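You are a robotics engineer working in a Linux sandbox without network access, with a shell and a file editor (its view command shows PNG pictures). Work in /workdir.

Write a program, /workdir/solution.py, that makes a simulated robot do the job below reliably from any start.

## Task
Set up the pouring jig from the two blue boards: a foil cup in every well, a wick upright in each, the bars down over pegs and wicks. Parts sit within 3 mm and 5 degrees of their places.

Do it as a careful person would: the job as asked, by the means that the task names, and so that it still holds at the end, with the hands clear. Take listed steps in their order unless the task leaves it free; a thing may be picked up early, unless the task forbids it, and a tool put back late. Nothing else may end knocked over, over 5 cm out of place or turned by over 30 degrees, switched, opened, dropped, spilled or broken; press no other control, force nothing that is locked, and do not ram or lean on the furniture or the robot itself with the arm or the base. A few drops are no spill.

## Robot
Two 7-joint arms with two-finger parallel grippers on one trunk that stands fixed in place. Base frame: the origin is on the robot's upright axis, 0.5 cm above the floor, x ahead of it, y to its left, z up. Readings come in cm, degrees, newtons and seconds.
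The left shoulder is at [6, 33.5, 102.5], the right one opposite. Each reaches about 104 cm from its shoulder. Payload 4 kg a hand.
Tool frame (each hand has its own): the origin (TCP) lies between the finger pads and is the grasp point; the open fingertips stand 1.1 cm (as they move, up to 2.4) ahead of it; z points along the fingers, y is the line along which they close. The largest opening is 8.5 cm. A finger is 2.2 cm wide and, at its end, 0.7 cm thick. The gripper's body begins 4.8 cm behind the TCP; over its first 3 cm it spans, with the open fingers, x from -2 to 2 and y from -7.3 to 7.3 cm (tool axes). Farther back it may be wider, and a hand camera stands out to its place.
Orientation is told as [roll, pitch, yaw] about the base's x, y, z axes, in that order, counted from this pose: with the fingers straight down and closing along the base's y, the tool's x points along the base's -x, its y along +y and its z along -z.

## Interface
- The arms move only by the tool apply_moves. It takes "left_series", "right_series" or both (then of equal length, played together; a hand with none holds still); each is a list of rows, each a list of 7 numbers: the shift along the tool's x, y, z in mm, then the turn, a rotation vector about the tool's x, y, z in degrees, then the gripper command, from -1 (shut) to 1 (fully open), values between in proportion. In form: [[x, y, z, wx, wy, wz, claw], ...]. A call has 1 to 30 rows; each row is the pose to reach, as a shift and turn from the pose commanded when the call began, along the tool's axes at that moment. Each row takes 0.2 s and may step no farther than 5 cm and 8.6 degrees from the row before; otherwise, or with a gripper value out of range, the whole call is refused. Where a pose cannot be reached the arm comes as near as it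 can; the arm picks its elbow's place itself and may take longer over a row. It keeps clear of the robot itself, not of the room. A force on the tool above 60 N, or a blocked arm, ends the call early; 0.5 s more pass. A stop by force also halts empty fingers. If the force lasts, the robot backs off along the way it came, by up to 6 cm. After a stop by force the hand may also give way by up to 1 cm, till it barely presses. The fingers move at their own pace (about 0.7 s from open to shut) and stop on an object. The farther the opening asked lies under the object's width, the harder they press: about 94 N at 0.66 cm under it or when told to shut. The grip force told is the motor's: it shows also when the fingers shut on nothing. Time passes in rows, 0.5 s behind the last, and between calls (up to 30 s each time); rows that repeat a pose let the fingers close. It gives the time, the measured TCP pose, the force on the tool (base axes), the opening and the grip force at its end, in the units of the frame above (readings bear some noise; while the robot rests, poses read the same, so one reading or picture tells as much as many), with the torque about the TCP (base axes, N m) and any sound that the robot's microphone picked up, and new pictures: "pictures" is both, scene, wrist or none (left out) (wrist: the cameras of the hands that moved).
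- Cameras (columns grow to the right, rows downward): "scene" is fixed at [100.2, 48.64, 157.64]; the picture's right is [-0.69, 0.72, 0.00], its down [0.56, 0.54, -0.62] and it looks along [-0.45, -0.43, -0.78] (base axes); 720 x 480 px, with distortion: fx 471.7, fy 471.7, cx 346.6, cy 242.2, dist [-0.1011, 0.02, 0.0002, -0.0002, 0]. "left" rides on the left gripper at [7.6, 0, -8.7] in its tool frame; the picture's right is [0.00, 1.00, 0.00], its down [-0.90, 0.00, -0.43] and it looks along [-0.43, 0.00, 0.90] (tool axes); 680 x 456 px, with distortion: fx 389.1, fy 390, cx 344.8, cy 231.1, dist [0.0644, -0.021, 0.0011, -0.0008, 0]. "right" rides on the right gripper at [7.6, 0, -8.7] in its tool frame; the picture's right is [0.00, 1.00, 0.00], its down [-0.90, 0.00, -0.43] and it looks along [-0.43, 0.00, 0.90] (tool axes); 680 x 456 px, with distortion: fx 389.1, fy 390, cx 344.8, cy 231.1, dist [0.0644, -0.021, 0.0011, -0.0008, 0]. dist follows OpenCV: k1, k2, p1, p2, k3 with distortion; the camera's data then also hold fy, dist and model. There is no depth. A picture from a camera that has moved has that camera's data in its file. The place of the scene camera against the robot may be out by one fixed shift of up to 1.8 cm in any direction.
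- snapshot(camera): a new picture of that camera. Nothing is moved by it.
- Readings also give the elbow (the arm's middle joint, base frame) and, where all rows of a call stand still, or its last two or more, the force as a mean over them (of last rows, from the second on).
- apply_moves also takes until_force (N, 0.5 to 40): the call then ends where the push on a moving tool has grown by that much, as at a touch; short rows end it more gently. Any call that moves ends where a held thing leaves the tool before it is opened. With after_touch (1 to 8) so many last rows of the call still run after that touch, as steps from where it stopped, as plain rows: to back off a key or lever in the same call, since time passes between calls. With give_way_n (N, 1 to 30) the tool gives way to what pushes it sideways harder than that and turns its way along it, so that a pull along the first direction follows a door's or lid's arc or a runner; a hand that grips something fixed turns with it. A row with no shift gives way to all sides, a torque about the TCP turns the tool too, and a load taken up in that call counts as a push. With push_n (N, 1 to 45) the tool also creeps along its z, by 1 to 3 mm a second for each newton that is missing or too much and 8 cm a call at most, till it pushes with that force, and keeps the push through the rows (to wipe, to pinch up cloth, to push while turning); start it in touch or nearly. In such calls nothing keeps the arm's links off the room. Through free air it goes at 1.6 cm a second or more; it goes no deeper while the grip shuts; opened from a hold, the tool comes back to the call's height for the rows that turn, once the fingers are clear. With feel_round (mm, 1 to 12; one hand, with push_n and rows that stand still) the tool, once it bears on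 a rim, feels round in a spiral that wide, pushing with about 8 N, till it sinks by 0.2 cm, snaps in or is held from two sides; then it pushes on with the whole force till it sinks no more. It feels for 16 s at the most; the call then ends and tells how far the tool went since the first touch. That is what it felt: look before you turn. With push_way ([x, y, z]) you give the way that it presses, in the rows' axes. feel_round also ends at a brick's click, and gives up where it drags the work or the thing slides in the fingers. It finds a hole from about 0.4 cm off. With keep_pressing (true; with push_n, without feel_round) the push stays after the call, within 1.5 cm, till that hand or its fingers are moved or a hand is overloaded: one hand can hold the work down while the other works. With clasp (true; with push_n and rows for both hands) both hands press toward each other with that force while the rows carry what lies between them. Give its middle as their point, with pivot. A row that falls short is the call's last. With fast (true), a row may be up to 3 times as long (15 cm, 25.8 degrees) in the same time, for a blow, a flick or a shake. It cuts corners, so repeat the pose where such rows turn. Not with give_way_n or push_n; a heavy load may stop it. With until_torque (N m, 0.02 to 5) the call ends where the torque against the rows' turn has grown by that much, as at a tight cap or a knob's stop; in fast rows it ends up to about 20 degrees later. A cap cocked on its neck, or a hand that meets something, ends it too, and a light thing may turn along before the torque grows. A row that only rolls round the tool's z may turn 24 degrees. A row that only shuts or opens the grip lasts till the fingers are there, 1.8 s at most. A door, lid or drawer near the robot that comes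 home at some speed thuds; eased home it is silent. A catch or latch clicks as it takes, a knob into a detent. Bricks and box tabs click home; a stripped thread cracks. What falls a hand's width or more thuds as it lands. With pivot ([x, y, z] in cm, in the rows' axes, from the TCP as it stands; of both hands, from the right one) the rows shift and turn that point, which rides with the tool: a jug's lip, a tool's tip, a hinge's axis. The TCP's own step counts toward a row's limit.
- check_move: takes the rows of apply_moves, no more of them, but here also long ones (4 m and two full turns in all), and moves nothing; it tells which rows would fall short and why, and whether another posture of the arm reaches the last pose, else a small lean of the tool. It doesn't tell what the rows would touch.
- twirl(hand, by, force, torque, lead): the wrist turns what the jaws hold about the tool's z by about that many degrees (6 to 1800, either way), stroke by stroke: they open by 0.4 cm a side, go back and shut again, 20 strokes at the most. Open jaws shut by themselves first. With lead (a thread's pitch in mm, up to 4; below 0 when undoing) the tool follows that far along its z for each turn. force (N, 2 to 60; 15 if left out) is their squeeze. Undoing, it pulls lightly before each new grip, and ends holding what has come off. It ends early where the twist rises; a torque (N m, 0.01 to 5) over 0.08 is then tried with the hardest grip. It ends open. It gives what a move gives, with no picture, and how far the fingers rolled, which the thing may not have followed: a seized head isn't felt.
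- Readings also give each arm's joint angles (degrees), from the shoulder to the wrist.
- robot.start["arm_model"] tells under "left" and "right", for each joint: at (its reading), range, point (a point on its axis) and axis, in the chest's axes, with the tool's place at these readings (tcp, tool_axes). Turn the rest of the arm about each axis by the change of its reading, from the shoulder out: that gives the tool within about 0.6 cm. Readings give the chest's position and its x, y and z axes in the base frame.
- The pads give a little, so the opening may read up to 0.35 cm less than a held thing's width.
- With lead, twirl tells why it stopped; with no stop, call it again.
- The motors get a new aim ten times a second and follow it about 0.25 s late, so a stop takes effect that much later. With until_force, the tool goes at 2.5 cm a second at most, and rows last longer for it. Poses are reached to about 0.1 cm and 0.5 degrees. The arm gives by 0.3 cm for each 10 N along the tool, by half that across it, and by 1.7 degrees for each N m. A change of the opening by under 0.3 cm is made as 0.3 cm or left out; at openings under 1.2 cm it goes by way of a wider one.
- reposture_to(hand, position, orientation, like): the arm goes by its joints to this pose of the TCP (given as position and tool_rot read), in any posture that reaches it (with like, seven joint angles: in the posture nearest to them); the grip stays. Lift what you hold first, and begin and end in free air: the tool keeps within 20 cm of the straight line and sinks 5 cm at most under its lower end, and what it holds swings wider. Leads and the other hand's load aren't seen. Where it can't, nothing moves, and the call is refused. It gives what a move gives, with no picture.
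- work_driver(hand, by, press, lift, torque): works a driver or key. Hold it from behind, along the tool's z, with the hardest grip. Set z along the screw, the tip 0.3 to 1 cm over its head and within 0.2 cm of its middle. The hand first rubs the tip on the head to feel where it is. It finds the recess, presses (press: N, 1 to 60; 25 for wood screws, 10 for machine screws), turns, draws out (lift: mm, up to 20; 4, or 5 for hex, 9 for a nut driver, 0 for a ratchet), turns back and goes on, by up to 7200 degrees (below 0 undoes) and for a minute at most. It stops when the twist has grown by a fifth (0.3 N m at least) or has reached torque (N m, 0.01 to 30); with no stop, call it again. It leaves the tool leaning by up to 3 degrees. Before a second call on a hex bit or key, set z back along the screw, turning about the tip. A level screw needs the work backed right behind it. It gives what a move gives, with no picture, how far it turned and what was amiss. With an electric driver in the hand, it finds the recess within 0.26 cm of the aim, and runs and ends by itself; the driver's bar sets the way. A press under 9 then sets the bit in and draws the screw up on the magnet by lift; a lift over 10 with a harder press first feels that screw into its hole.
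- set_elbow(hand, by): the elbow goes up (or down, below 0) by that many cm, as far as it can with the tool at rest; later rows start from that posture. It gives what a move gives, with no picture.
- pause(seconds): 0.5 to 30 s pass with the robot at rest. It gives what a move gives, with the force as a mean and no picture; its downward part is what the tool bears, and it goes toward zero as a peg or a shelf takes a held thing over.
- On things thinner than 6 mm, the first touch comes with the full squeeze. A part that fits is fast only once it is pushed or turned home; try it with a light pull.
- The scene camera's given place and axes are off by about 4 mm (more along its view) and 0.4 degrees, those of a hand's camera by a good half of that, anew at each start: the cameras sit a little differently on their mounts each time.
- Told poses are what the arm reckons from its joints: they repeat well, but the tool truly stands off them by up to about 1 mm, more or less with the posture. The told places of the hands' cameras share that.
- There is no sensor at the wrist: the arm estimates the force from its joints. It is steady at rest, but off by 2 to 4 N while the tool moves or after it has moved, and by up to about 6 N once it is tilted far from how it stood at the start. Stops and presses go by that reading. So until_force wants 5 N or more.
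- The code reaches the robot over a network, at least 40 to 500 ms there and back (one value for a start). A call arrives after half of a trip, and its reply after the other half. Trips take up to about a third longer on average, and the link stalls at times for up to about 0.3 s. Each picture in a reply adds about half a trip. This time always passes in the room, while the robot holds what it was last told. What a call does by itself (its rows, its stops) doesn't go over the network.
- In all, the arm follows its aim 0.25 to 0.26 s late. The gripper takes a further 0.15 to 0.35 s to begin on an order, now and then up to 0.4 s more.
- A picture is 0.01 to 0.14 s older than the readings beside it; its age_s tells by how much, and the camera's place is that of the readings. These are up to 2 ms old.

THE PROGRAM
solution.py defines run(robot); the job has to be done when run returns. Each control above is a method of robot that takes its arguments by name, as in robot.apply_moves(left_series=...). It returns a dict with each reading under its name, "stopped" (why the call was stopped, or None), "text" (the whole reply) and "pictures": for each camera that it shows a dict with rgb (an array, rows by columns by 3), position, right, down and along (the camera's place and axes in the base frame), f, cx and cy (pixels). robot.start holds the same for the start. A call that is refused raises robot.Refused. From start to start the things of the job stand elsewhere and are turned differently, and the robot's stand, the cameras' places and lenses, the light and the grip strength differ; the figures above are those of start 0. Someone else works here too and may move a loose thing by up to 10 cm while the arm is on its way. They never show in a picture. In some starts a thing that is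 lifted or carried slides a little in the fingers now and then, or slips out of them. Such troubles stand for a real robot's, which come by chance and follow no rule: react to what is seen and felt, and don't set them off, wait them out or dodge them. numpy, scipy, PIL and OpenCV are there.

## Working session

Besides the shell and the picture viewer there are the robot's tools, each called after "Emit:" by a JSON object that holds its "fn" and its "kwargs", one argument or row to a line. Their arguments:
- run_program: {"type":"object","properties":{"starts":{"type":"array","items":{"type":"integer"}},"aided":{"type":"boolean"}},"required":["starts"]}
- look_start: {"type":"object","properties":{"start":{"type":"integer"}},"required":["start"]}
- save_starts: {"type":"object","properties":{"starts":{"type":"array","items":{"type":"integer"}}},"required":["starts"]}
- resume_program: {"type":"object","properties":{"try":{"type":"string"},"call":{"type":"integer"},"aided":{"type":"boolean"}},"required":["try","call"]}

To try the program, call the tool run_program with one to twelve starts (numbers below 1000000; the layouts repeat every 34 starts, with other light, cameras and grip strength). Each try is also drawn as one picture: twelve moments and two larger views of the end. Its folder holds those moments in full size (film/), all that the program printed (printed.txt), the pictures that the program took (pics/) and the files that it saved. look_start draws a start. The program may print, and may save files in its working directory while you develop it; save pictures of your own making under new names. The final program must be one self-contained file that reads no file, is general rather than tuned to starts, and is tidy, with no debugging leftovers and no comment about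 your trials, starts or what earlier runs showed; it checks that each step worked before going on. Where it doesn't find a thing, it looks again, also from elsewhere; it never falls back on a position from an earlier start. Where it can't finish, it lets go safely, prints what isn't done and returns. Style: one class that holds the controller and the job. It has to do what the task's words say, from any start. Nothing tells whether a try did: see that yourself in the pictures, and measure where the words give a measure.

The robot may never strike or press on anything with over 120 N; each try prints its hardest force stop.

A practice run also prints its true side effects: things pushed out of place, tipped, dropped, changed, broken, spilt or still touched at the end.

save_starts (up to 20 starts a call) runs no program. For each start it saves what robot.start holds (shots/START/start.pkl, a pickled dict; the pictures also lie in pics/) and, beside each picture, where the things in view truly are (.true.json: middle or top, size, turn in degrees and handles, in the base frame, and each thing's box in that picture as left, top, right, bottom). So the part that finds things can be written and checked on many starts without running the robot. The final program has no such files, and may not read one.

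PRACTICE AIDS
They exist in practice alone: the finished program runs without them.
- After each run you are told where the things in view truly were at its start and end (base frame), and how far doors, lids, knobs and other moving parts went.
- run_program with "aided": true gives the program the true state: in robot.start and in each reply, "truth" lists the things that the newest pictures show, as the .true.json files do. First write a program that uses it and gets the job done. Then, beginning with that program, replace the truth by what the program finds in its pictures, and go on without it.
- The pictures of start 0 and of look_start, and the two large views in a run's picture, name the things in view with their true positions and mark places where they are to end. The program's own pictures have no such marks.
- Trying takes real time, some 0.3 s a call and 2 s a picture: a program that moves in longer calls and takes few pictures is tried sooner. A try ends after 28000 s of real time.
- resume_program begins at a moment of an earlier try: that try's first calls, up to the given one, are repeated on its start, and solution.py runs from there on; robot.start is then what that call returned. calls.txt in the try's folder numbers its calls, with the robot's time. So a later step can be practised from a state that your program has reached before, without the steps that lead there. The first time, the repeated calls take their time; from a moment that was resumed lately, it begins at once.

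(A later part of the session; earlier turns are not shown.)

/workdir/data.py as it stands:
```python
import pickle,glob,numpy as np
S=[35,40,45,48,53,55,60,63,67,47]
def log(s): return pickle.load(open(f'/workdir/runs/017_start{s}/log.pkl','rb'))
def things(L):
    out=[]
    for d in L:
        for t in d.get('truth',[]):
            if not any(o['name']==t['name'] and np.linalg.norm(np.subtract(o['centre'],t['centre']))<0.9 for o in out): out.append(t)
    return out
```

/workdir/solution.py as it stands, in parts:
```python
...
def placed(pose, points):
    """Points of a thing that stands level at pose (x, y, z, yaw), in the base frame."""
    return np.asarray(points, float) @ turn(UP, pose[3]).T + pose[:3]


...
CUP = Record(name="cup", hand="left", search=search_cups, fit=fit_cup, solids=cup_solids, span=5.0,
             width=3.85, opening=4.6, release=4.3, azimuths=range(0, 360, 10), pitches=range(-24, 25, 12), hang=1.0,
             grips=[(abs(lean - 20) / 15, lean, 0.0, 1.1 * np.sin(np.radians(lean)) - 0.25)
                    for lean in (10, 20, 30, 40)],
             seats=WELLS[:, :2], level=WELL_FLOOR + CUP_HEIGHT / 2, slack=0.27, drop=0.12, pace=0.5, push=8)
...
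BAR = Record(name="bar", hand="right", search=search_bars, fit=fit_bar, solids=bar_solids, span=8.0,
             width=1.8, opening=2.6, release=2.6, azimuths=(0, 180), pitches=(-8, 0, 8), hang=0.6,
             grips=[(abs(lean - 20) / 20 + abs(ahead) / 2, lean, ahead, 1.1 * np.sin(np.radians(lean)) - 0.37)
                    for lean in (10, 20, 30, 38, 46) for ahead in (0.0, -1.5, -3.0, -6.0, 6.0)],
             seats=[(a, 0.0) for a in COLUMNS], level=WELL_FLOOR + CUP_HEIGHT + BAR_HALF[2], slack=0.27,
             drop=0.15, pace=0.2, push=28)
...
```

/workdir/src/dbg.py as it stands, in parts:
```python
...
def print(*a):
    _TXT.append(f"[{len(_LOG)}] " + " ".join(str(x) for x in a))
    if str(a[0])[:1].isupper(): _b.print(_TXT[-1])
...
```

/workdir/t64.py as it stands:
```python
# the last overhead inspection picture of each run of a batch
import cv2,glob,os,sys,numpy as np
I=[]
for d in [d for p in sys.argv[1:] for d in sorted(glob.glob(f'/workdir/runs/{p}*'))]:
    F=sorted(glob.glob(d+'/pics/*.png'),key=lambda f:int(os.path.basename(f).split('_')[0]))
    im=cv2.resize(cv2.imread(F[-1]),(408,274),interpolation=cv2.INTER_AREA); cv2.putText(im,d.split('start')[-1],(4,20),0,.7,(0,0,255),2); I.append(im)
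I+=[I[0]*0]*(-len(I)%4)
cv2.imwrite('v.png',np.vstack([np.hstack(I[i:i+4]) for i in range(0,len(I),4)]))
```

View /workdir/v.png

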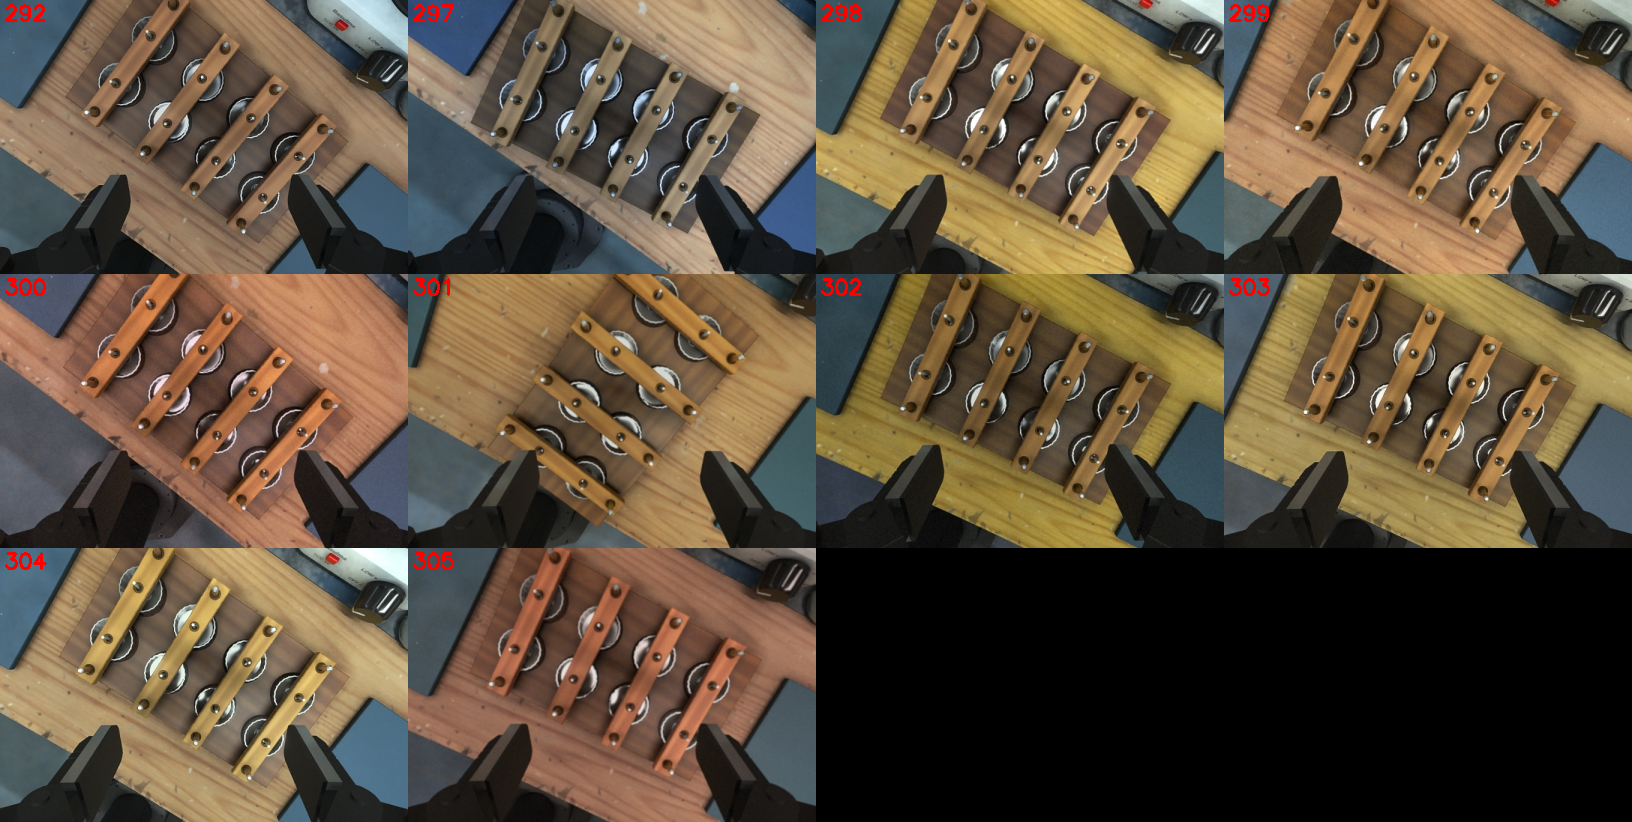

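Emit:
{"fn": "run_program", "kwargs": {
  "starts": [306,307,308,309,310,311,312,313,314,315],
  "aided": false
}}

```text
start 306: the program ran to its end; ended at 1193 s after 629 calls; force stops 0; side effects: none; picture: runs/054_start306/film.png
truly, at the start (base frame, cm): pouring jig middle [70.5, 4.2, 78.2], turned -91.0 degrees; pleated foil cup middle [62.7, 37.6, 77.1], turned -91.0 degrees; pleated foil cup middle [59.2, 32.0, 76.9], turned -25.0 degrees; pleated foil cup middle [62.4, 24.0, 77.1], turned -45.0 degrees; pleated foil cup middle [69.3, 37.5, 77.1], turned -22.0 degrees; pleated foil cup middle [69.1, 30.7, 77.1], turned 1.0 degrees; pleated foil cup middle [71.1, 20.7, 77.1], turned -86.0 degrees; pleated foil cup middle [78.1, 36.8, 77.1], turned -74.0 degrees; pleated foil cup middle [78.3, 24.4, 77.1], turned -55.0 degrees; long straight wick middle [59.6, -12.1, 77.2], turned 73.0 degrees; long straight wick middle [78.1, -11.0, 77.2], turned 36.0 degrees; long straight wick middle [68.6, -18.7, 78.0], turned -17.0 degrees; long straight wick middle [77.2, -16.3, 78.0], turned -43.0 degrees; long straight wick middle [76.8, -22.3, 78.0], turned -129.0 degrees; long straight wick middle [58.6, -30.5, 77.2], turned 9.0 degrees; long straight wick middle [59.2, -22.5, 77.2], turned 153.0 degrees
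truly, at the end (base frame, cm): pouring jig middle [70.5, 4.2, 78.2], turned -91.0 degrees; pleated foil cup middle [73.0, 1.2, 77.7], turned -72.0 degrees; pleated foil cup middle [73.4, 12.8, 77.7], turned 84.0 degrees; pleated foil cup middle [67.7, -4.4, 77.7], turned -86.0 degrees; pleated foil cup middle [68.1, 13.0, 77.7], turned -65.0 degrees; pleated foil cup middle [73.2, 7.1, 77.7], turned -10.0 degrees; pleated foil cup middle [68.0, 7.2, 77.7], turned -96.0 degrees; pleated foil cup middle [73.0, -4.6, 77.7], turned -115.0 degrees; pleated foil cup middle [67.8, 1.4, 77.7], turned -76.0 degrees; long straight wick middle [67.7, -4.4, 78.8], turned 101.0 degrees; long straight wick middle [72.9, -4.6, 78.8], turned -12.0 degrees; wooden wick bar middle [70.7, 12.9, 78.9], turned -1.0 degrees; wooden wick bar middle [70.5, 1.3, 78.9], turned -1.0 degrees; wooden wick bar middle [70.6, 7.1, 78.9], turned -1.0 degrees; wooden wick bar middle [70.4, -4.5, 78.9], turned -1.0 degrees

start 307: the program ran to its end; ended at 1586 s after 773 calls; force stops 0; side effects: none; picture: runs/054_start307/film.png
truly, at the start (base frame, cm): pouring jig middle [67.0, 17.7, 78.6], turned -84.0 degrees; pleated foil cup middle [50.8, 53.2, 77.2], turned 169.0 degrees; pleated foil cup middle [74.0, 34.9, 77.1], turned 114.0 degrees; pleated foil cup middle [55.1, 33.7, 77.5], turned 2.0 degrees; pleated foil cup middle [61.0, 54.3, 77.3], turned 170.0 degrees; pleated foil cup middle [57.5, 43.8, 77.5], turned -144.0 degrees; pleated foil cup middle [65.5, 35.0, 77.5], turned 111.0 degrees; pleated foil cup middle [80.1, 49.1, 76.7], turned 2.0 degrees; pleated foil cup middle [69.0, 55.1, 77.4], turned -106.0 degrees; long straight wick middle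 [63.5, 0.6, 78.4], turned 5.0 degrees; long straight wick middle [71.3, -25.4, 77.6], turned -109.0 degrees; long straight wick middle [60.3, -10.1, 78.4], turned -16.0 degrees; long straight wick middle [72.7, 4.7, 77.3], turned -174.0 degrees; long straight wick middle [67.6, -26.1, 77.6], turned 51.0 degrees; long straight wick middle [64.4, -26.4, 77.6], turned -120.0 degrees; long straight wick middle [74.7, -4.0, 78.4], turned 107.0 degrees
truly, at the end (base frame, cm): pouring jig middle [67.0, 17.7, 78.6], turned -84.0 degrees; pleated foil cup middle [63.5, 26.1, 78.1], turned -157.0 degrees; pleated foil cup middle [64.2, 20.4, 78.1], turned 91.0 degrees; pleated foil cup middle [70.6, 9.4, 78.1], turned -71.0 degrees; pleated foil cup middle [65.4, 8.8, 78.1], turned 116.0 degrees; pleated foil cup middle [69.3, 20.9, 78.1], turned 143.0 degrees; pleated foil cup middle [68.6, 26.7, 78.1], turned 66.0 degrees; pleated foil cup middle [70.0, 15.2, 78.1], turned -31.0 degrees; pleated foil cup middle [64.7, 14.6, 78.1], turned -167.0 degrees; long straight wick middle [70.5, 9.4, 79.2], turned 11.0 degrees; long straight wick middle [64.7, 14.7, 79.2], turned -167.0 degrees; long straight wick middle [69.3, 21.0, 79.2], turned 153.0 degrees; wooden wick bar middle [66.0, 26.4, 79.3], turned 6.0 degrees; wooden wick bar middle [67.3, 14.9, 79.3], turned 6.0 degrees; wooden wick bar middle [66.6, 20.6, 79.3], turned 6.0 degrees; wooden wick bar middle [67.9, 9.1, 79.3], turned 6.0 degrees
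truly, parts that move: hot plate knob turns from 0 (shut) to 240 (open) degrees: 0 at the start, 0 to 0 on the way, 0 at the end
Looking again: the fingers found no cup.
Looking again: the cup is not in the fingers as it was taken.
Looking again: the wick is not in the fingers.

start 308: the program ran to its end; ended at 1223 s after 728 calls; force stops 0; side effects: none; picture: runs/054_start308/film.png
truly, at the start (base frame, cm): pouring jig middle [58.4, 3.5, 78.5], turned -87.0 degrees; pleated foil cup middle [44.4, 37.4, 77.0], turned -131.0 degrees; pleated foil cup middle [48.7, 29.6, 77.3], turned -67.0 degrees; pleated foil cup middle [45.5, 18.9, 77.1], turned -132.0 degrees; pleated foil cup middle [54.7, 40.0, 77.2], turned -31.0 degrees; pleated foil cup middle [58.9, 32.8, 77.3], turned -2.0 degrees; pleated foil cup middle [55.2, 22.8, 77.3], turned 25.0 degrees; pleated foil cup middle [61.3, 40.9, 77.0], turned -19.0 degrees; pleated foil cup middle [65.7, 33.2, 77.1], turned 18.0 degrees; long straight wick middle [63.5, -40.1, 77.5], turned -24.0 degrees; long straight wick middle [49.2, -37.2, 77.5], turned 124.0 degrees; long straight wick middle [51.0, -23.5, 78.3], turned 62.0 degrees; long straight wick middle [57.1, -23.5, 78.3], turned 40.0 degrees; long straight wick middle [60.7, -17.7, 78.3], turned 9.0 degrees; long straight wick middle [48.1, -23.8, 77.5], turned -7.0 degrees; long straight wick middle [67.0, -39.9, 77.5], turned 123.0 degrees
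truly, at the end (base frame, cm): pouring jig middle [58.4, 3.5, 78.5], turned -87.0 degrees; pleated foil cup middle [55.4, 12.1, 77.9], turned -154.0 degrees; pleated foil cup middle [56.1, -5.3, 77.9], turned 6.0 degrees; pleated foil cup middle [55.7, 6.3, 77.9], turned 162.0 degrees; pleated foil cup middle [55.9, 0.6, 77.9], turned -99.0 degrees; pleated foil cup middle [61.4, -5.0, 77.9], turned 9.0 degrees; pleated foil cup middle [61.2, 0.7, 77.9], turned -42.0 degrees; pleated foil cup middle [60.8, 6.6, 77.9], turned -66.0 degrees; pleated foil cup middle [60.6, 12.3, 77.9], turned -32.0 degrees; wooden wick bar middle [58.0, 12.2, 79.2], turned 3.0 degrees; wooden wick bar middle [58.3, 6.4, 79.2], turned 3.0 degrees; wooden wick bar middle [58.6, 0.7, 79.2], turned 3.0 degrees; wooden wick bar middle [58.9, -5.1, 79.2], turned 3.0 degrees; charger cable plug middle [65.2, 74.9, 76.0], turned -63.0 degrees; charger cable middle [68.2, 59.7, 76.0]; red socket switch middle [74.2, 62.7, 78.8], turned to 13.0 degrees (shut -13.0, open 13.0)
truly, parts that move: red socket switch turns from -13 (shut) to 13 (open) degrees: 13 at the start, 13 to 13 on the way, 13 at the end
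Looking again: the cup is not in the fingers as it was taken.
Looking again: the wick is not in the fingers.

start 309: the program ran to its end; ended at 1195 s after 745 calls; force stops 0; side effects: none; picture: runs/054_start309/film.png
truly, at the start (base frame, cm): pouring jig middle [63.4, 16.6, 78.9], turned -86.0 degrees; pleated foil cup middle [50.3, 51.6, 77.8], turned 21.0 degrees; pleated foil cup middle [53.9, 43.6, 77.8], turned -60.0 degrees; pleated foil cup middle [57.9, 35.0, 77.8], turned -148.0 degrees; pleated foil cup middle [59.6, 51.1, 77.8], turned -14.0 degrees; pleated foil cup middle [60.4, 44.4, 77.8], turned 9.0 degrees; pleated foil cup middle [68.5, 35.9, 77.8], turned 106.0 degrees; pleated foil cup middle [66.6, 48.6, 77.8], turned 55.0 degrees; pleated foil cup middle [67.4, 41.8, 77.8], turned 78.0 degrees; long straight wick middle [72.0, -6.1, 78.7], turned 99.0 degrees; long straight wick middle [58.0, -2.1, 78.7], turned 132.0 degrees; long straight wick middle [73.2, -2.4, 77.9], turned -141.0 degrees; long straight wick middle [61.8, 1.0, 77.9], turned -102.0 degrees; long straight wick middle [54.0, -8.1, 77.9], turned -14.0 degrees; long straight wick middle [54.1, -13.4, 77.9], turned -63.0 degrees; long straight wick middle [67.7, -7.5, 78.7], turned 176.0 degrees
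truly, at the end (base frame, cm): pouring jig middle [57.4, 15.1, 78.9], turned -87.0 degrees; pleated foil cup middle [60.5, 6.7, 78.4], turned -66.0 degrees; pleated foil cup middle [60.2, 12.4, 78.4], turned -167.0 degrees; pleated foil cup middle [54.9, 12.0, 78.4], turned 25.0 degrees; pleated foil cup middle [59.5, 24.0, 78.4], turned -40.0 degrees; pleated foil cup middle [54.3, 23.6, 78.4], turned -18.0 degrees; pleated foil cup middle [54.6, 17.8, 78.4], turned -61.0 degrees; pleated foil cup middle [55.3, 6.3, 78.4], turned 48.0 degrees; pleated foil cup middle [59.8, 18.2, 78.4], turned 62.0 degrees; long straight wick middle [59.8, 18.2, 79.5], turned 152.0 degrees; long straight wick middle [54.9, 12.1, 79.5], turned -83.0 degrees; long straight wick middle [60.2, 12.4, 79.5], turned 46.0 degrees; wooden wick bar middle [56.9, 23.9, 79.6], turned 3.0 degrees; wooden wick bar middle [57.2, 18.1, 79.6], turned 3.0 degrees; wooden wick bar middle [57.5, 12.3, 79.6], turned 3.0 degrees; wooden wick bar middle [57.9, 6.5, 79.6], turned 3.0 degrees
Looking again: the pictures of the jig do not agree.
Looking again: the cup is not in the fingers as it was taken.
Looking again: the cup is not in the fingers as it was taken.

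start 310: the program ran to its end; ended at 1057 s after 653 calls; force stops 0; side effects: none; picture: runs/054_start310/film.png
truly, at the start (base frame, cm): pouring jig middle [66.3, 0.2, 78.6], turned -91.0 degrees; pleated foil cup middle [56.5, 33.0, 77.5], turned -91.0 degrees; pleated foil cup middle [56.3, 26.2, 77.5], turned -68.0 degrees; pleated foil cup middle [54.4, 17.0, 77.5], turned 28.0 degrees; pleated foil cup middle [63.1, 32.9, 77.5], turned -22.0 degrees; pleated foil cup middle [62.9, 26.1, 77.5], turned 1.0 degrees; pleated foil cup middle [62.8, 19.3, 77.5], turned 24.0 degrees; pleated foil cup middle [69.6, 29.3, 77.5], turned 47.0 degrees; pleated foil cup middle [70.3, 17.4, 77.5], turned -39.0 degrees; long straight wick middle [72.7, -17.5, 78.4], turned -156.0 degrees; long straight wick middle [70.2, -44.0, 77.6], turned 44.0 degrees; long straight wick middle [75.6, -26.3, 76.2], turned 113.0 degrees; long straight wick middle [67.6, -17.1, 78.4], turned 178.0 degrees; long straight wick middle [58.5, -25.9, 78.4], turned -65.0 degrees; long straight wick middle [56.0, -17.6, 78.4], turned 145.0 degrees; long straight wick middle [59.0, -15.2, 77.6], turned 119.0 degrees
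truly, at the end (base frame, cm): pouring jig middle [63.6, 1.7, 78.6], turned -91.0 degrees; pleated foil cup middle [61.0, -1.1, 78.1], turned -53.0 degrees; pleated foil cup middle [66.2, -1.3, 78.1], turned -40.0 degrees; pleated foil cup middle [60.9, -6.9, 78.1], turned -14.0 degrees; pleated foil cup middle [61.2, 10.5, 78.1], turned -84.0 degrees; pleated foil cup middle [61.2, 4.6, 78.1], turned -51.0 degrees; pleated foil cup middle [66.4, 10.3, 78.1], turned -17.0 degrees; pleated foil cup middle [66.1, -7.1, 78.1], turned 6.0 degrees; pleated foil cup middle [66.3, 4.6, 78.1], turned -6.0 degrees; long straight wick middle [66.0, -7.1, 79.2], turned -125.0 degrees; long straight wick middle [61.0, -1.1, 79.2], turned 156.0 degrees; long straight wick middle [61.3, 10.5, 79.2], turned 158.0 degrees; long straight wick middle [61.1, 4.6, 79.2], turned -178.0 degrees; wooden wick bar middle [63.6, -1.2, 79.3], turned -2.0 degrees; wooden wick bar middle [63.7, 4.6, 79.3], turned -1.0 degrees; wooden wick bar middle [63.8, 10.3, 79.3], turned -1.0 degrees
Looking again: the pictures of the jig do not agree.

start 311: the program ran to its end; ended at 961 s after 612 calls; force stops 0; side effects: none; picture: runs/054_start311/film.png
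truly, at the start (base frame, cm): pouring jig middle [57.1, 13.8, 77.9], turned -95.0 degrees; pleated foil cup middle [53.3, 49.2, 76.8], turned -86.0 degrees; pleated foil cup middle [53.8, 42.5, 76.8], turned -63.0 degrees; pleated foil cup middle [54.2, 35.7, 76.8], turned -40.0 degrees; pleated foil cup middle [59.9, 49.7, 76.8], turned -17.0 degrees; pleated foil cup middle [62.4, 43.6, 76.8], turned 116.0 degrees; pleated foil cup middle [63.5, 36.3, 76.8], turned -179.0 degrees; pleated foil cup middle [70.9, 47.0, 76.4], turned -106.0 degrees; pleated foil cup middle [69.4, 39.5, 76.8], turned 97.0 degrees; long straight wick middle [54.4, -22.5, 76.9], turned -91.0 degrees; long straight wick middle [72.4, -1.7, 76.9], turned 10.0 degrees; long straight wick middle [59.0, -30.2, 76.9], turned 15.0 degrees; long straight wick middle [53.5, -3.5, 76.9], turned 171.0 degrees; long straight wick middle [69.1, -10.1, 77.7], turned 135.0 degrees; long straight wick middle [57.4, -12.3, 77.7], turned 172.0 degrees; long straight wick middle [66.9, -5.6, 77.7], turned -116.0 degrees
truly, at the end (base frame, cm): pouring jig middle [57.1, 13.8, 77.9], turned -95.0 degrees; pleated foil cup middle [59.9, 16.5, 77.4], turned -89.0 degrees; pleated foil cup middle [59.4, 10.7, 77.4], turned -179.0 degrees; pleated foil cup middle [54.3, 11.1, 77.4], turned -136.0 degrees; pleated foil cup middle [55.2, 22.7, 77.4], turned -62.0 degrees; pleated foil cup middle [58.9, 4.9, 77.4], turned 151.0 degrees; pleated foil cup middle [54.7, 16.8, 77.4], turned 156.0 degrees; pleated foil cup middle [53.8, 5.4, 77.4], turned -101.0 degrees; pleated foil cup middle [60.4, 22.2, 77.4], turned 32.0 degrees; long straight wick middle [54.3, 11.1, 78.5], turned -176.0 degrees; wooden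 wick bar middle [56.9, 10.8, 78.6], turned -5.0 degrees; wooden wick bar middle [57.3, 16.7, 78.6], turned -5.0 degrees; wooden wick bar middle [57.9, 22.5, 78.6], turned -5.0 degrees; wooden wick bar middle [56.4, 5.1, 78.6], turned -5.0 degrees; blue cup board middle [60.4, 42.9, 75.6], turned -86.0 degrees

start 312: the program ran to its end; ended at 1137 s after 682 calls; force stops 0; side effects: none; picture: runs/054_start312/film.png
truly, at the start (base frame, cm): pouring jig middle [65.1, -1.3, 78.3], turned -96.0 degrees; pleated foil cup middle [57.6, 37.8, 76.7], turned -92.0 degrees; pleated foil cup middle [59.1, 25.9, 77.1], turned -73.0 degrees; pleated foil cup middle [58.5, 17.1, 77.1], turned 107.0 degrees; pleated foil cup middle [65.5, 35.7, 77.0], turned -133.0 degrees; pleated foil cup middle [65.7, 25.2, 77.1], turned -4.0 degrees; pleated foil cup middle [66.4, 17.6, 77.1], turned 94.0 degrees; pleated foil cup middle [75.2, 35.7, 76.8], turned 104.0 degrees; pleated foil cup middle [73.9, 18.4, 77.1], turned 39.0 degrees; long straight wick middle [66.9, -24.6, 78.1], turned 29.0 degrees; long straight wick middle [53.4, -19.5, 78.1], turned 98.0 degrees; long straight wick middle [71.7, -19.7, 77.3], turned 163.0 degrees; long straight wick middle [51.2, -29.6, 77.3], turned -147.0 degrees; long straight wick middle [70.6, -27.4, 77.3], turned 131.0 degrees; long straight wick middle [71.7, -32.3, 75.9], turned -95.0 degrees; long straight wick middle [64.4, -27.5, 78.1], turned -158.0 degrees
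truly, at the end (base frame, cm): pouring jig middle [65.1, -1.3, 78.3], turned -96.0 degrees; pleated foil cup middle [62.2, -3.9, 77.7], turned -165.0 degrees; pleated foil cup middle [68.0, 1.3, 77.7], turned -138.0 degrees; pleated foil cup middle [66.9, -10.3, 77.7], turned 40.0 degrees; pleated foil cup middle [63.4, 7.7, 77.7], turned 171.0 degrees; pleated foil cup middle [61.7, -9.7, 77.7], turned -39.0 degrees; pleated foil cup middle [68.5, 7.1, 77.7], turned 58.0 degrees; pleated foil cup middle [67.4, -4.5, 77.7], turned 38.0 degrees; pleated foil cup middle [62.8, 1.8, 77.7], turned 23.0 degrees; long straight wick middle [68.4, 7.2, 78.9], turned 121.0 degrees; long straight wick middle [67.4, -4.5, 78.9], turned -92.0 degrees; long straight wick middle [68.0, 1.2, 78.9], turned -7.0 degrees; wooden wick bar middle [65.9, 7.3, 79.0], turned -6.0 degrees; wooden wick bar middle [65.4, 1.6, 79.0], turned -6.0 degrees; wooden wick bar middle [64.2, -10.0, 79.0], turned -6.0 degrees; wooden wick bar middle [64.8, -4.2, 79.0], turned -6.0 degrees

start 313: the program ran to its end; ended at 1541 s after 884 calls; force stops 0; side effects: none; picture: runs/054_start313/film.png
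truly, at the start (base frame, cm): pouring jig middle [74.7, 11.2, 79.6], turned -86.0 degrees; pleated foil cup middle [60.8, 44.3, 78.4], turned -177.0 degrees; pleated foil cup middle [63.9, 36.8, 78.4], turned -58.0 degrees; pleated foil cup middle [61.9, 27.0, 78.2], turned -66.0 degrees; pleated foil cup middle [67.4, 48.5, 78.2], turned -81.0 degrees; pleated foil cup middle [70.5, 37.9, 78.4], turned 11.0 degrees; pleated foil cup middle [71.5, 31.2, 78.4], turned 34.0 degrees; pleated foil cup middle [74.2, 47.4, 78.4], turned 172.0 degrees; pleated foil cup middle [77.5, 35.6, 78.4], turned 80.0 degrees; long straight wick middle [64.9, -15.8, 77.2], turned -86.0 degrees; long straight wick middle [65.4, -4.7, 78.6], turned 135.0 degrees; long straight wick middle [83.2, -14.9, 79.4], turned -179.0 degrees; long straight wick middle [66.3, -30.1, 78.6], turned 34.0 degrees; long straight wick middle [66.7, -23.3, 78.6], turned -44.0 degrees; long straight wick middle [71.9, -9.3, 79.4], turned -44.0 degrees; long straight wick middle [71.8, -18.8, 79.4], turned -79.0 degrees
truly, at the end (base frame, cm): pouring jig middle [74.7, 11.2, 79.6], turned -86.0 degrees; pleated foil cup middle [78.0, 2.8, 79.0], turned 110.0 degrees; pleated foil cup middle [71.4, 19.7, 79.0], turned -45.0 degrees; pleated foil cup middle [72.4, 8.1, 79.0], turned 36.0 degrees; pleated foil cup middle [72.0, 14.0, 79.0], turned -151.0 degrees; pleated foil cup middle [77.6, 8.6, 79.0], turned -14.0 degrees; pleated foil cup middle [77.0, 14.4, 79.0], turned 19.0 degrees; pleated foil cup middle [72.9, 2.4, 79.0], turned 159.0 degrees; pleated foil cup middle [76.7, 20.1, 79.0], turned 59.0 degrees; long straight wick middle [72.4, 8.1, 80.2], turned 149.0 degrees; long straight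 wick middle [71.4, 19.7, 80.2], turned -1.0 degrees; wooden wick bar middle [75.4, 2.6, 80.3], turned 4.0 degrees; wooden wick bar middle [74.0, 20.0, 80.3], turned 4.0 degrees; wooden wick bar middle [74.5, 14.2, 80.3], turned 4.0 degrees; wooden wick bar middle [74.9, 8.4, 80.3], turned 4.0 degrees
truly, parts that move: hot plate knob turns from 0 (shut) to 240 (open) degrees: 0 at the start, 0 to 0 on the way, 0 at the end
Looking again: the cup is not in the fingers as it was taken.
Looking again: a cup does not seem to sit right.
Looking again: the wick is not in the fingers.
Looking again: the bar is not in the fingers.
Looking again: the bar is not in the fingers.

start 314: the program ran to its end; ended at 1034 s after 665 calls; force stops 0; side effects: none; picture: runs/054_start314/film.png
truly, at the start (base frame, cm): pouring jig middle [63.1, 6.5, 78.9], turned -90.0 degrees; pleated foil cup middle [57.3, 39.6, 77.7], turned 95.0 degrees; pleated foil cup middle [51.2, 42.8, 77.5], turned 169.0 degrees; pleated foil cup middle [51.5, 21.8, 77.6], turned -159.0 degrees; pleated foil cup middle [65.2, 41.5, 77.7], turned 90.0 degrees; pleated foil cup middle [55.5, 32.4, 77.7], turned 45.0 degrees; pleated foil cup middle [60.6, 25.3, 77.7], turned 25.0 degrees; pleated foil cup middle [67.3, 35.4, 77.7], turned 48.0 degrees; pleated foil cup middle [71.2, 27.3, 77.4], turned -92.0 degrees; long straight wick middle [66.5, -15.6, 78.7], turned 163.0 degrees; long straight wick middle [51.7, -17.1, 77.9], turned -71.0 degrees; long straight wick middle [62.1, -11.1, 78.7], turned -90.0 degrees; long straight wick middle [52.0, -9.1, 77.9], turned -93.0 degrees; long straight wick middle [68.5, -19.0, 78.7], turned -10.0 degrees; long straight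 wick middle [56.7, -14.7, 78.7], turned 36.0 degrees; long straight wick middle [52.1, -33.1, 77.9], turned -88.0 degrees
truly, at the end (base frame, cm): pouring jig middle [63.1, 6.5, 78.9], turned -90.0 degrees; pleated foil cup middle [60.4, -2.2, 78.3], turned 125.0 degrees; pleated foil cup middle [60.3, 3.7, 78.3], turned 177.0 degrees; pleated foil cup middle [60.5, 9.4, 78.3], turned -126.0 degrees; pleated foil cup middle [65.6, -2.2, 78.3], turned 79.0 degrees; pleated foil cup middle [65.7, 15.1, 78.3], turned 94.0 degrees; pleated foil cup middle [65.6, 9.4, 78.3], turned 55.0 degrees; pleated foil cup middle [65.6, 3.7, 78.3], turned -3.0 degrees; pleated foil cup middle [60.6, 15.2, 78.3], turned -112.0 degrees; long straight wick middle [60.5, 9.5, 79.5], turned -63.0 degrees; long straight wick middle [60.4, -2.2, 79.5], turned -88.0 degrees; wooden wick bar middle [63.1, 15.2, 79.6], turned 0.0 degrees; wooden wick bar middle [63.1, 9.4, 79.6], turned 0.0 degrees; wooden wick bar middle [63.1, 3.6, 79.6], turned 0.0 degrees; wooden wick bar middle [63.0, -2.2, 79.6], turned 0.0 degrees; charger cable middle [74.0, 62.4, 76.4]
Looking again: a cup is not where it was seen.

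start 315: the program ran to its end; ended at 1209 s after 696 calls; force stops 0; side effects: none; picture: runs/054_start315/film.png
truly, at the start (base frame, cm): pouring jig middle [58.3, 1.5, 79.2], turned -85.0 degrees; pleated foil cup middle [43.1, 35.3, 77.8], turned -55.0 degrees; pleated foil cup middle [62.4, 19.3, 78.1], turned -89.0 degrees; pleated foil cup middle [49.1, 20.4, 78.1], turned -36.0 degrees; pleated foil cup middle [53.7, 34.8, 78.1], turned -13.0 degrees; pleated foil cup middle [46.2, 27.2, 78.1], turned -103.0 degrees; pleated foil cup middle [56.4, 18.4, 78.1], turned -142.0 degrees; pleated foil cup middle [60.8, 32.4, 78.1], turned 56.0 degrees; pleated foil cup middle [59.9, 26.1, 78.1], turned 13.0 degrees; long straight wick middle [48.3, -15.8, 78.2], turned -165.0 degrees; long straight wick middle [49.1, -20.4, 78.2], turned 54.0 degrees; long straight wick middle [57.1, -24.7, 79.0], turned -168.0 degrees; long straight wick middle [68.5, -23.1, 78.2], turned 110.0 degrees; long straight wick middle [51.3, -25.3, 79.0], turned -30.0 degrees; long straight wick middle [54.3, -23.3, 79.0], turned 85.0 degrees; long straight wick middle [54.2, -19.6, 79.0], turned 47.0 degrees
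truly, at the end (base frame, cm): pouring jig middle [58.3, 1.5, 79.2], turned -85.0 degrees; pleated foil cup middle [61.1, -1.2, 78.7], turned 141.0 degrees; pleated foil cup middle [60.2, 10.4, 78.7], turned -154.0 degrees; pleated foil cup middle [56.4, -7.4, 78.7], turned 39.0 degrees; pleated foil cup middle [55.0, 10.1, 78.7], turned 141.0 degrees; pleated foil cup middle [55.4, 4.2, 78.7], turned -179.0 degrees; pleated foil cup middle [55.9, -1.6, 78.7], turned -96.0 degrees; pleated foil cup middle [61.6, -6.9, 78.7], turned 61.0 degrees; pleated foil cup middle [60.6, 4.6, 78.7], turned 48.0 degrees; long straight wick middle [55.5, 4.2, 79.8], turned -167.0 degrees; long straight wick middle [55.0, 10.0, 79.8], turned 92.0 degrees; long straight wick middle [60.2, 10.5, 79.8], turned -150.0 degrees; long straight wick middle [61.7, -6.9, 79.8], turned 117.0 degrees; long straight wick middle [61.1, -1.1, 79.8], turned -10.0 degrees; long straight wick middle [60.7, 4.6, 79.8], turned 105.0 degrees; long straight wick middle [55.9, -1.6, 79.8], turned 12.0 degrees
Looking again: the wick is not in the fingers.
Looking again: the wick is not in the fingers.
```

```bash
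cd /workdir && python3 t64.py 054 && cmp solution.py final_v4.py && cmp solution.py runs/054_start315/solution.py && echo same && grep -n -E "DEBUG|open\(|pickle|truth|imread|imwrite" solution.py; grep -c "^class " solution.py; python3 - <<'E'
from lib import *
D={306:("70.5 4.2 -91","73 1.2 73.4 12.8 67.7 -4.4 68.1 13 73.2 7.1 68 7.2 73 -4.6 67.8 1.4 67.7 -4.4 72.9 -4.6","70.7 12.9 70.5 1.3 70.6 7.1 70.4 -4.5"),
307:("67 17.7 -84","63.5 26.1 64.2 20.4 70.6 9.4 65.4 8.8 69.3 20.9 68.6 26.7 70 15.2 64.7 14.6 70.5 9.4 64.7 14.7 69.3 21","66 26.4 67.3 14.9 66.6 20.6 67.9 9.1"),
308:("58.4 3.5 -87","55.4 12.1 56.1 -5.3 55.7 6.3 55.9 .6 61.4 -5 61.2 .7 60.8 6.6 60.6 12.3","58 12.2 58.3 6.4 58.6 .7 58.9 -5.1"),
309:("57.4 15.1 -87","60.5 6.7 60.2 12.4 54.9 12 59.5 24 54.3 23.6 54.6 17.8 55.3 6.3 59.8 18.2 59.8 18.2 54.9 12.1 60.2 12.4","56.9 23.9 57.2 18.1 57.5 12.3 57.9 6.5"),
310:("63.6 1.7 -91","61 -1.1 66.2 -1.3 60.9 -6.9 61.2 10.5 61.2 4.6 66.4 10.3 66.1 -7.1 66.3 4.6 66 -7.1 61 -1.1 61.3 10.5 61.1 4.6","63.6 -1.2 63.7 4.6 63.8 10.3"),
311:("57.1 13.8 -95","59.9 16.5 59.4 10.7 54.3 11.1 55.2 22.7 58.9 4.9 54.7 16.8 53.8 5.4 60.4 22.2 54.3 11.1","56.9 10.8 57.3 16.7 57.9 22.5 56.4 5.1"),
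312:("65.1 -1.3 -96","62.2 -3.9 68 1.3 66.9 -10.3 63.4 7.7 61.7 -9.7 68.5 7.1 67.4 -4.5 62.8 1.8 68.4 7.2 67.4 -4.5 68 1.2","65.9 7.3 65.4 1.6 64.2 -10 64.8 -4.2"),
313:("74.7 11.2 -86","78 2.8 71.4 19.7 72.4 8.1 72 14 77.6 8.6 77 14.4 72.9 2.4 76.7 20.1 72.4 8.1 71.4 19.7","75.4 2.6 74 20 74.5 14.2 74.9 8.4"),
314:("63.1 6.5 -90","60.4 -2.2 60.3 3.7 60.5 9.4 65.6 -2.2 65.7 15.1 65.6 9.4 65.6 3.7 60.6 15.2 60.5 9.5 60.4 -2.2","63.1 15.2 63.1 9.4 63.1 3.6 63 -2.2"),
315:("58.3 1.5 -85","61.1 -1.2 60.2 10.4 56.4 -7.4 55 10.1 55.4 4.2 55.9 -1.6 61.6 -6.9 60.6 4.6 55.5 4.2 55 10 60.2 10.5 61.7 -6.9 61.1 -1.1 60.7 4.6 55.9 -1.6","")}
for s,(j,c,b) in D.items():
    x,y,a=map(float,j.split()); o=[]
    for k,t in ((CUP,c),(BAR,b)):
        S=placed(np.array([x,y,0,a]),np.c_[k.seats,np.zeros(len(k.seats))])[:,:2]; P=np.array(t.split(),float).reshape(-1,2)
        o.append(round(float(np.linalg.norm(P[:,None]-S,axis=2).min(1).max()),2) if len(P) else None)
    print(s,o)
E
```

```text
same
1
306 [0.16, 0.05]
307 [0.16, 0.1]
308 [0.16, 0.11]
309 [0.16, 0.12]
310 [0.16, 0.11]
311 [0.13, 0.12]
312 [0.23, 0.12]
313 [0.2, 0.15]
314 [0.22, 0.1]
315 [0.17, None]
```

View /workdir/v.png

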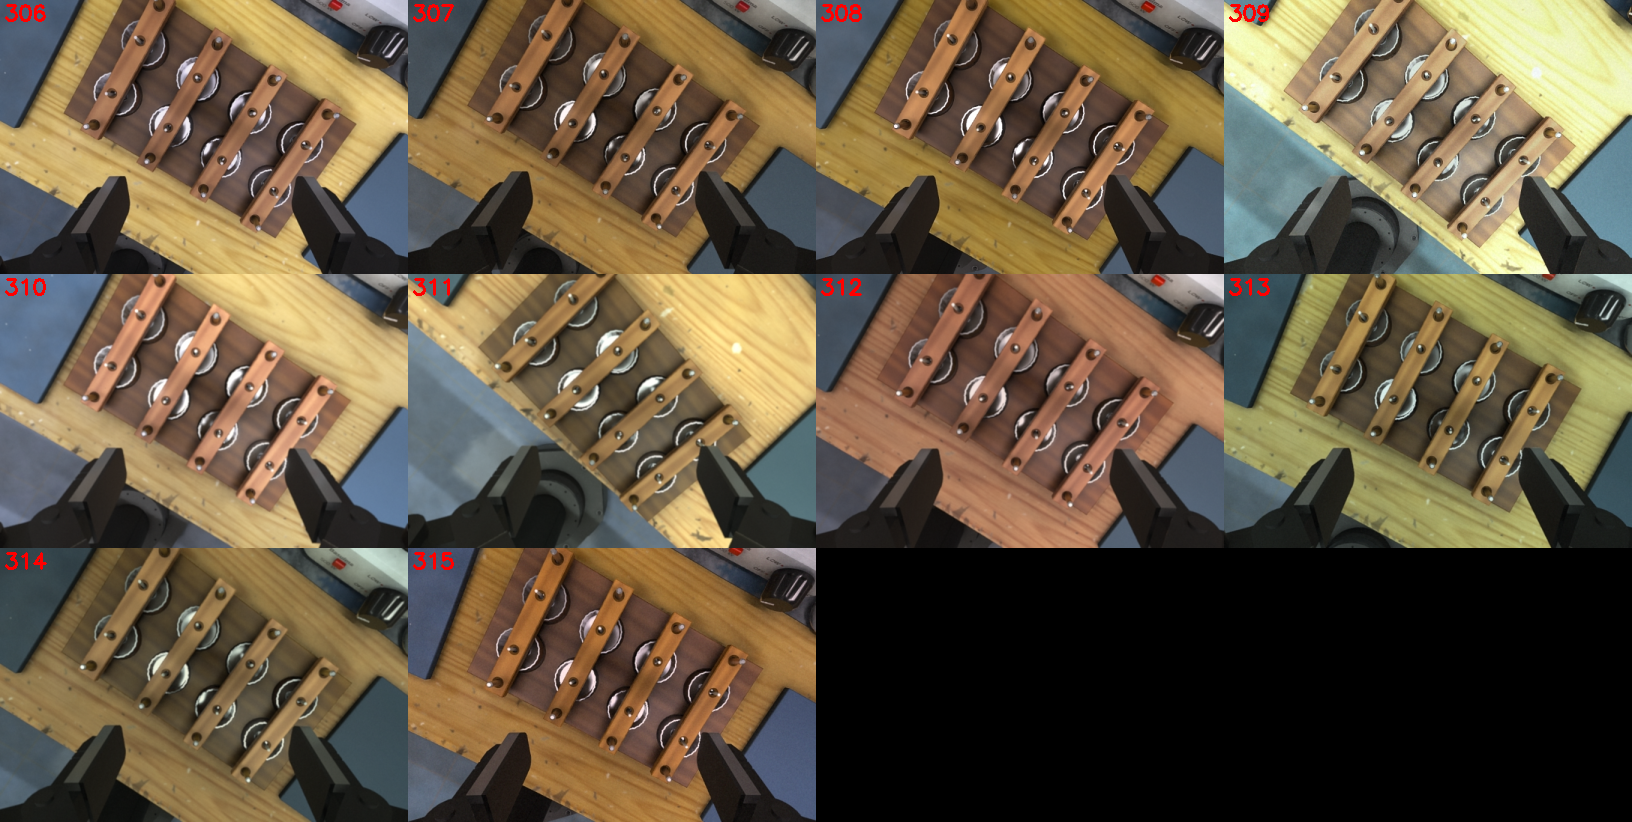

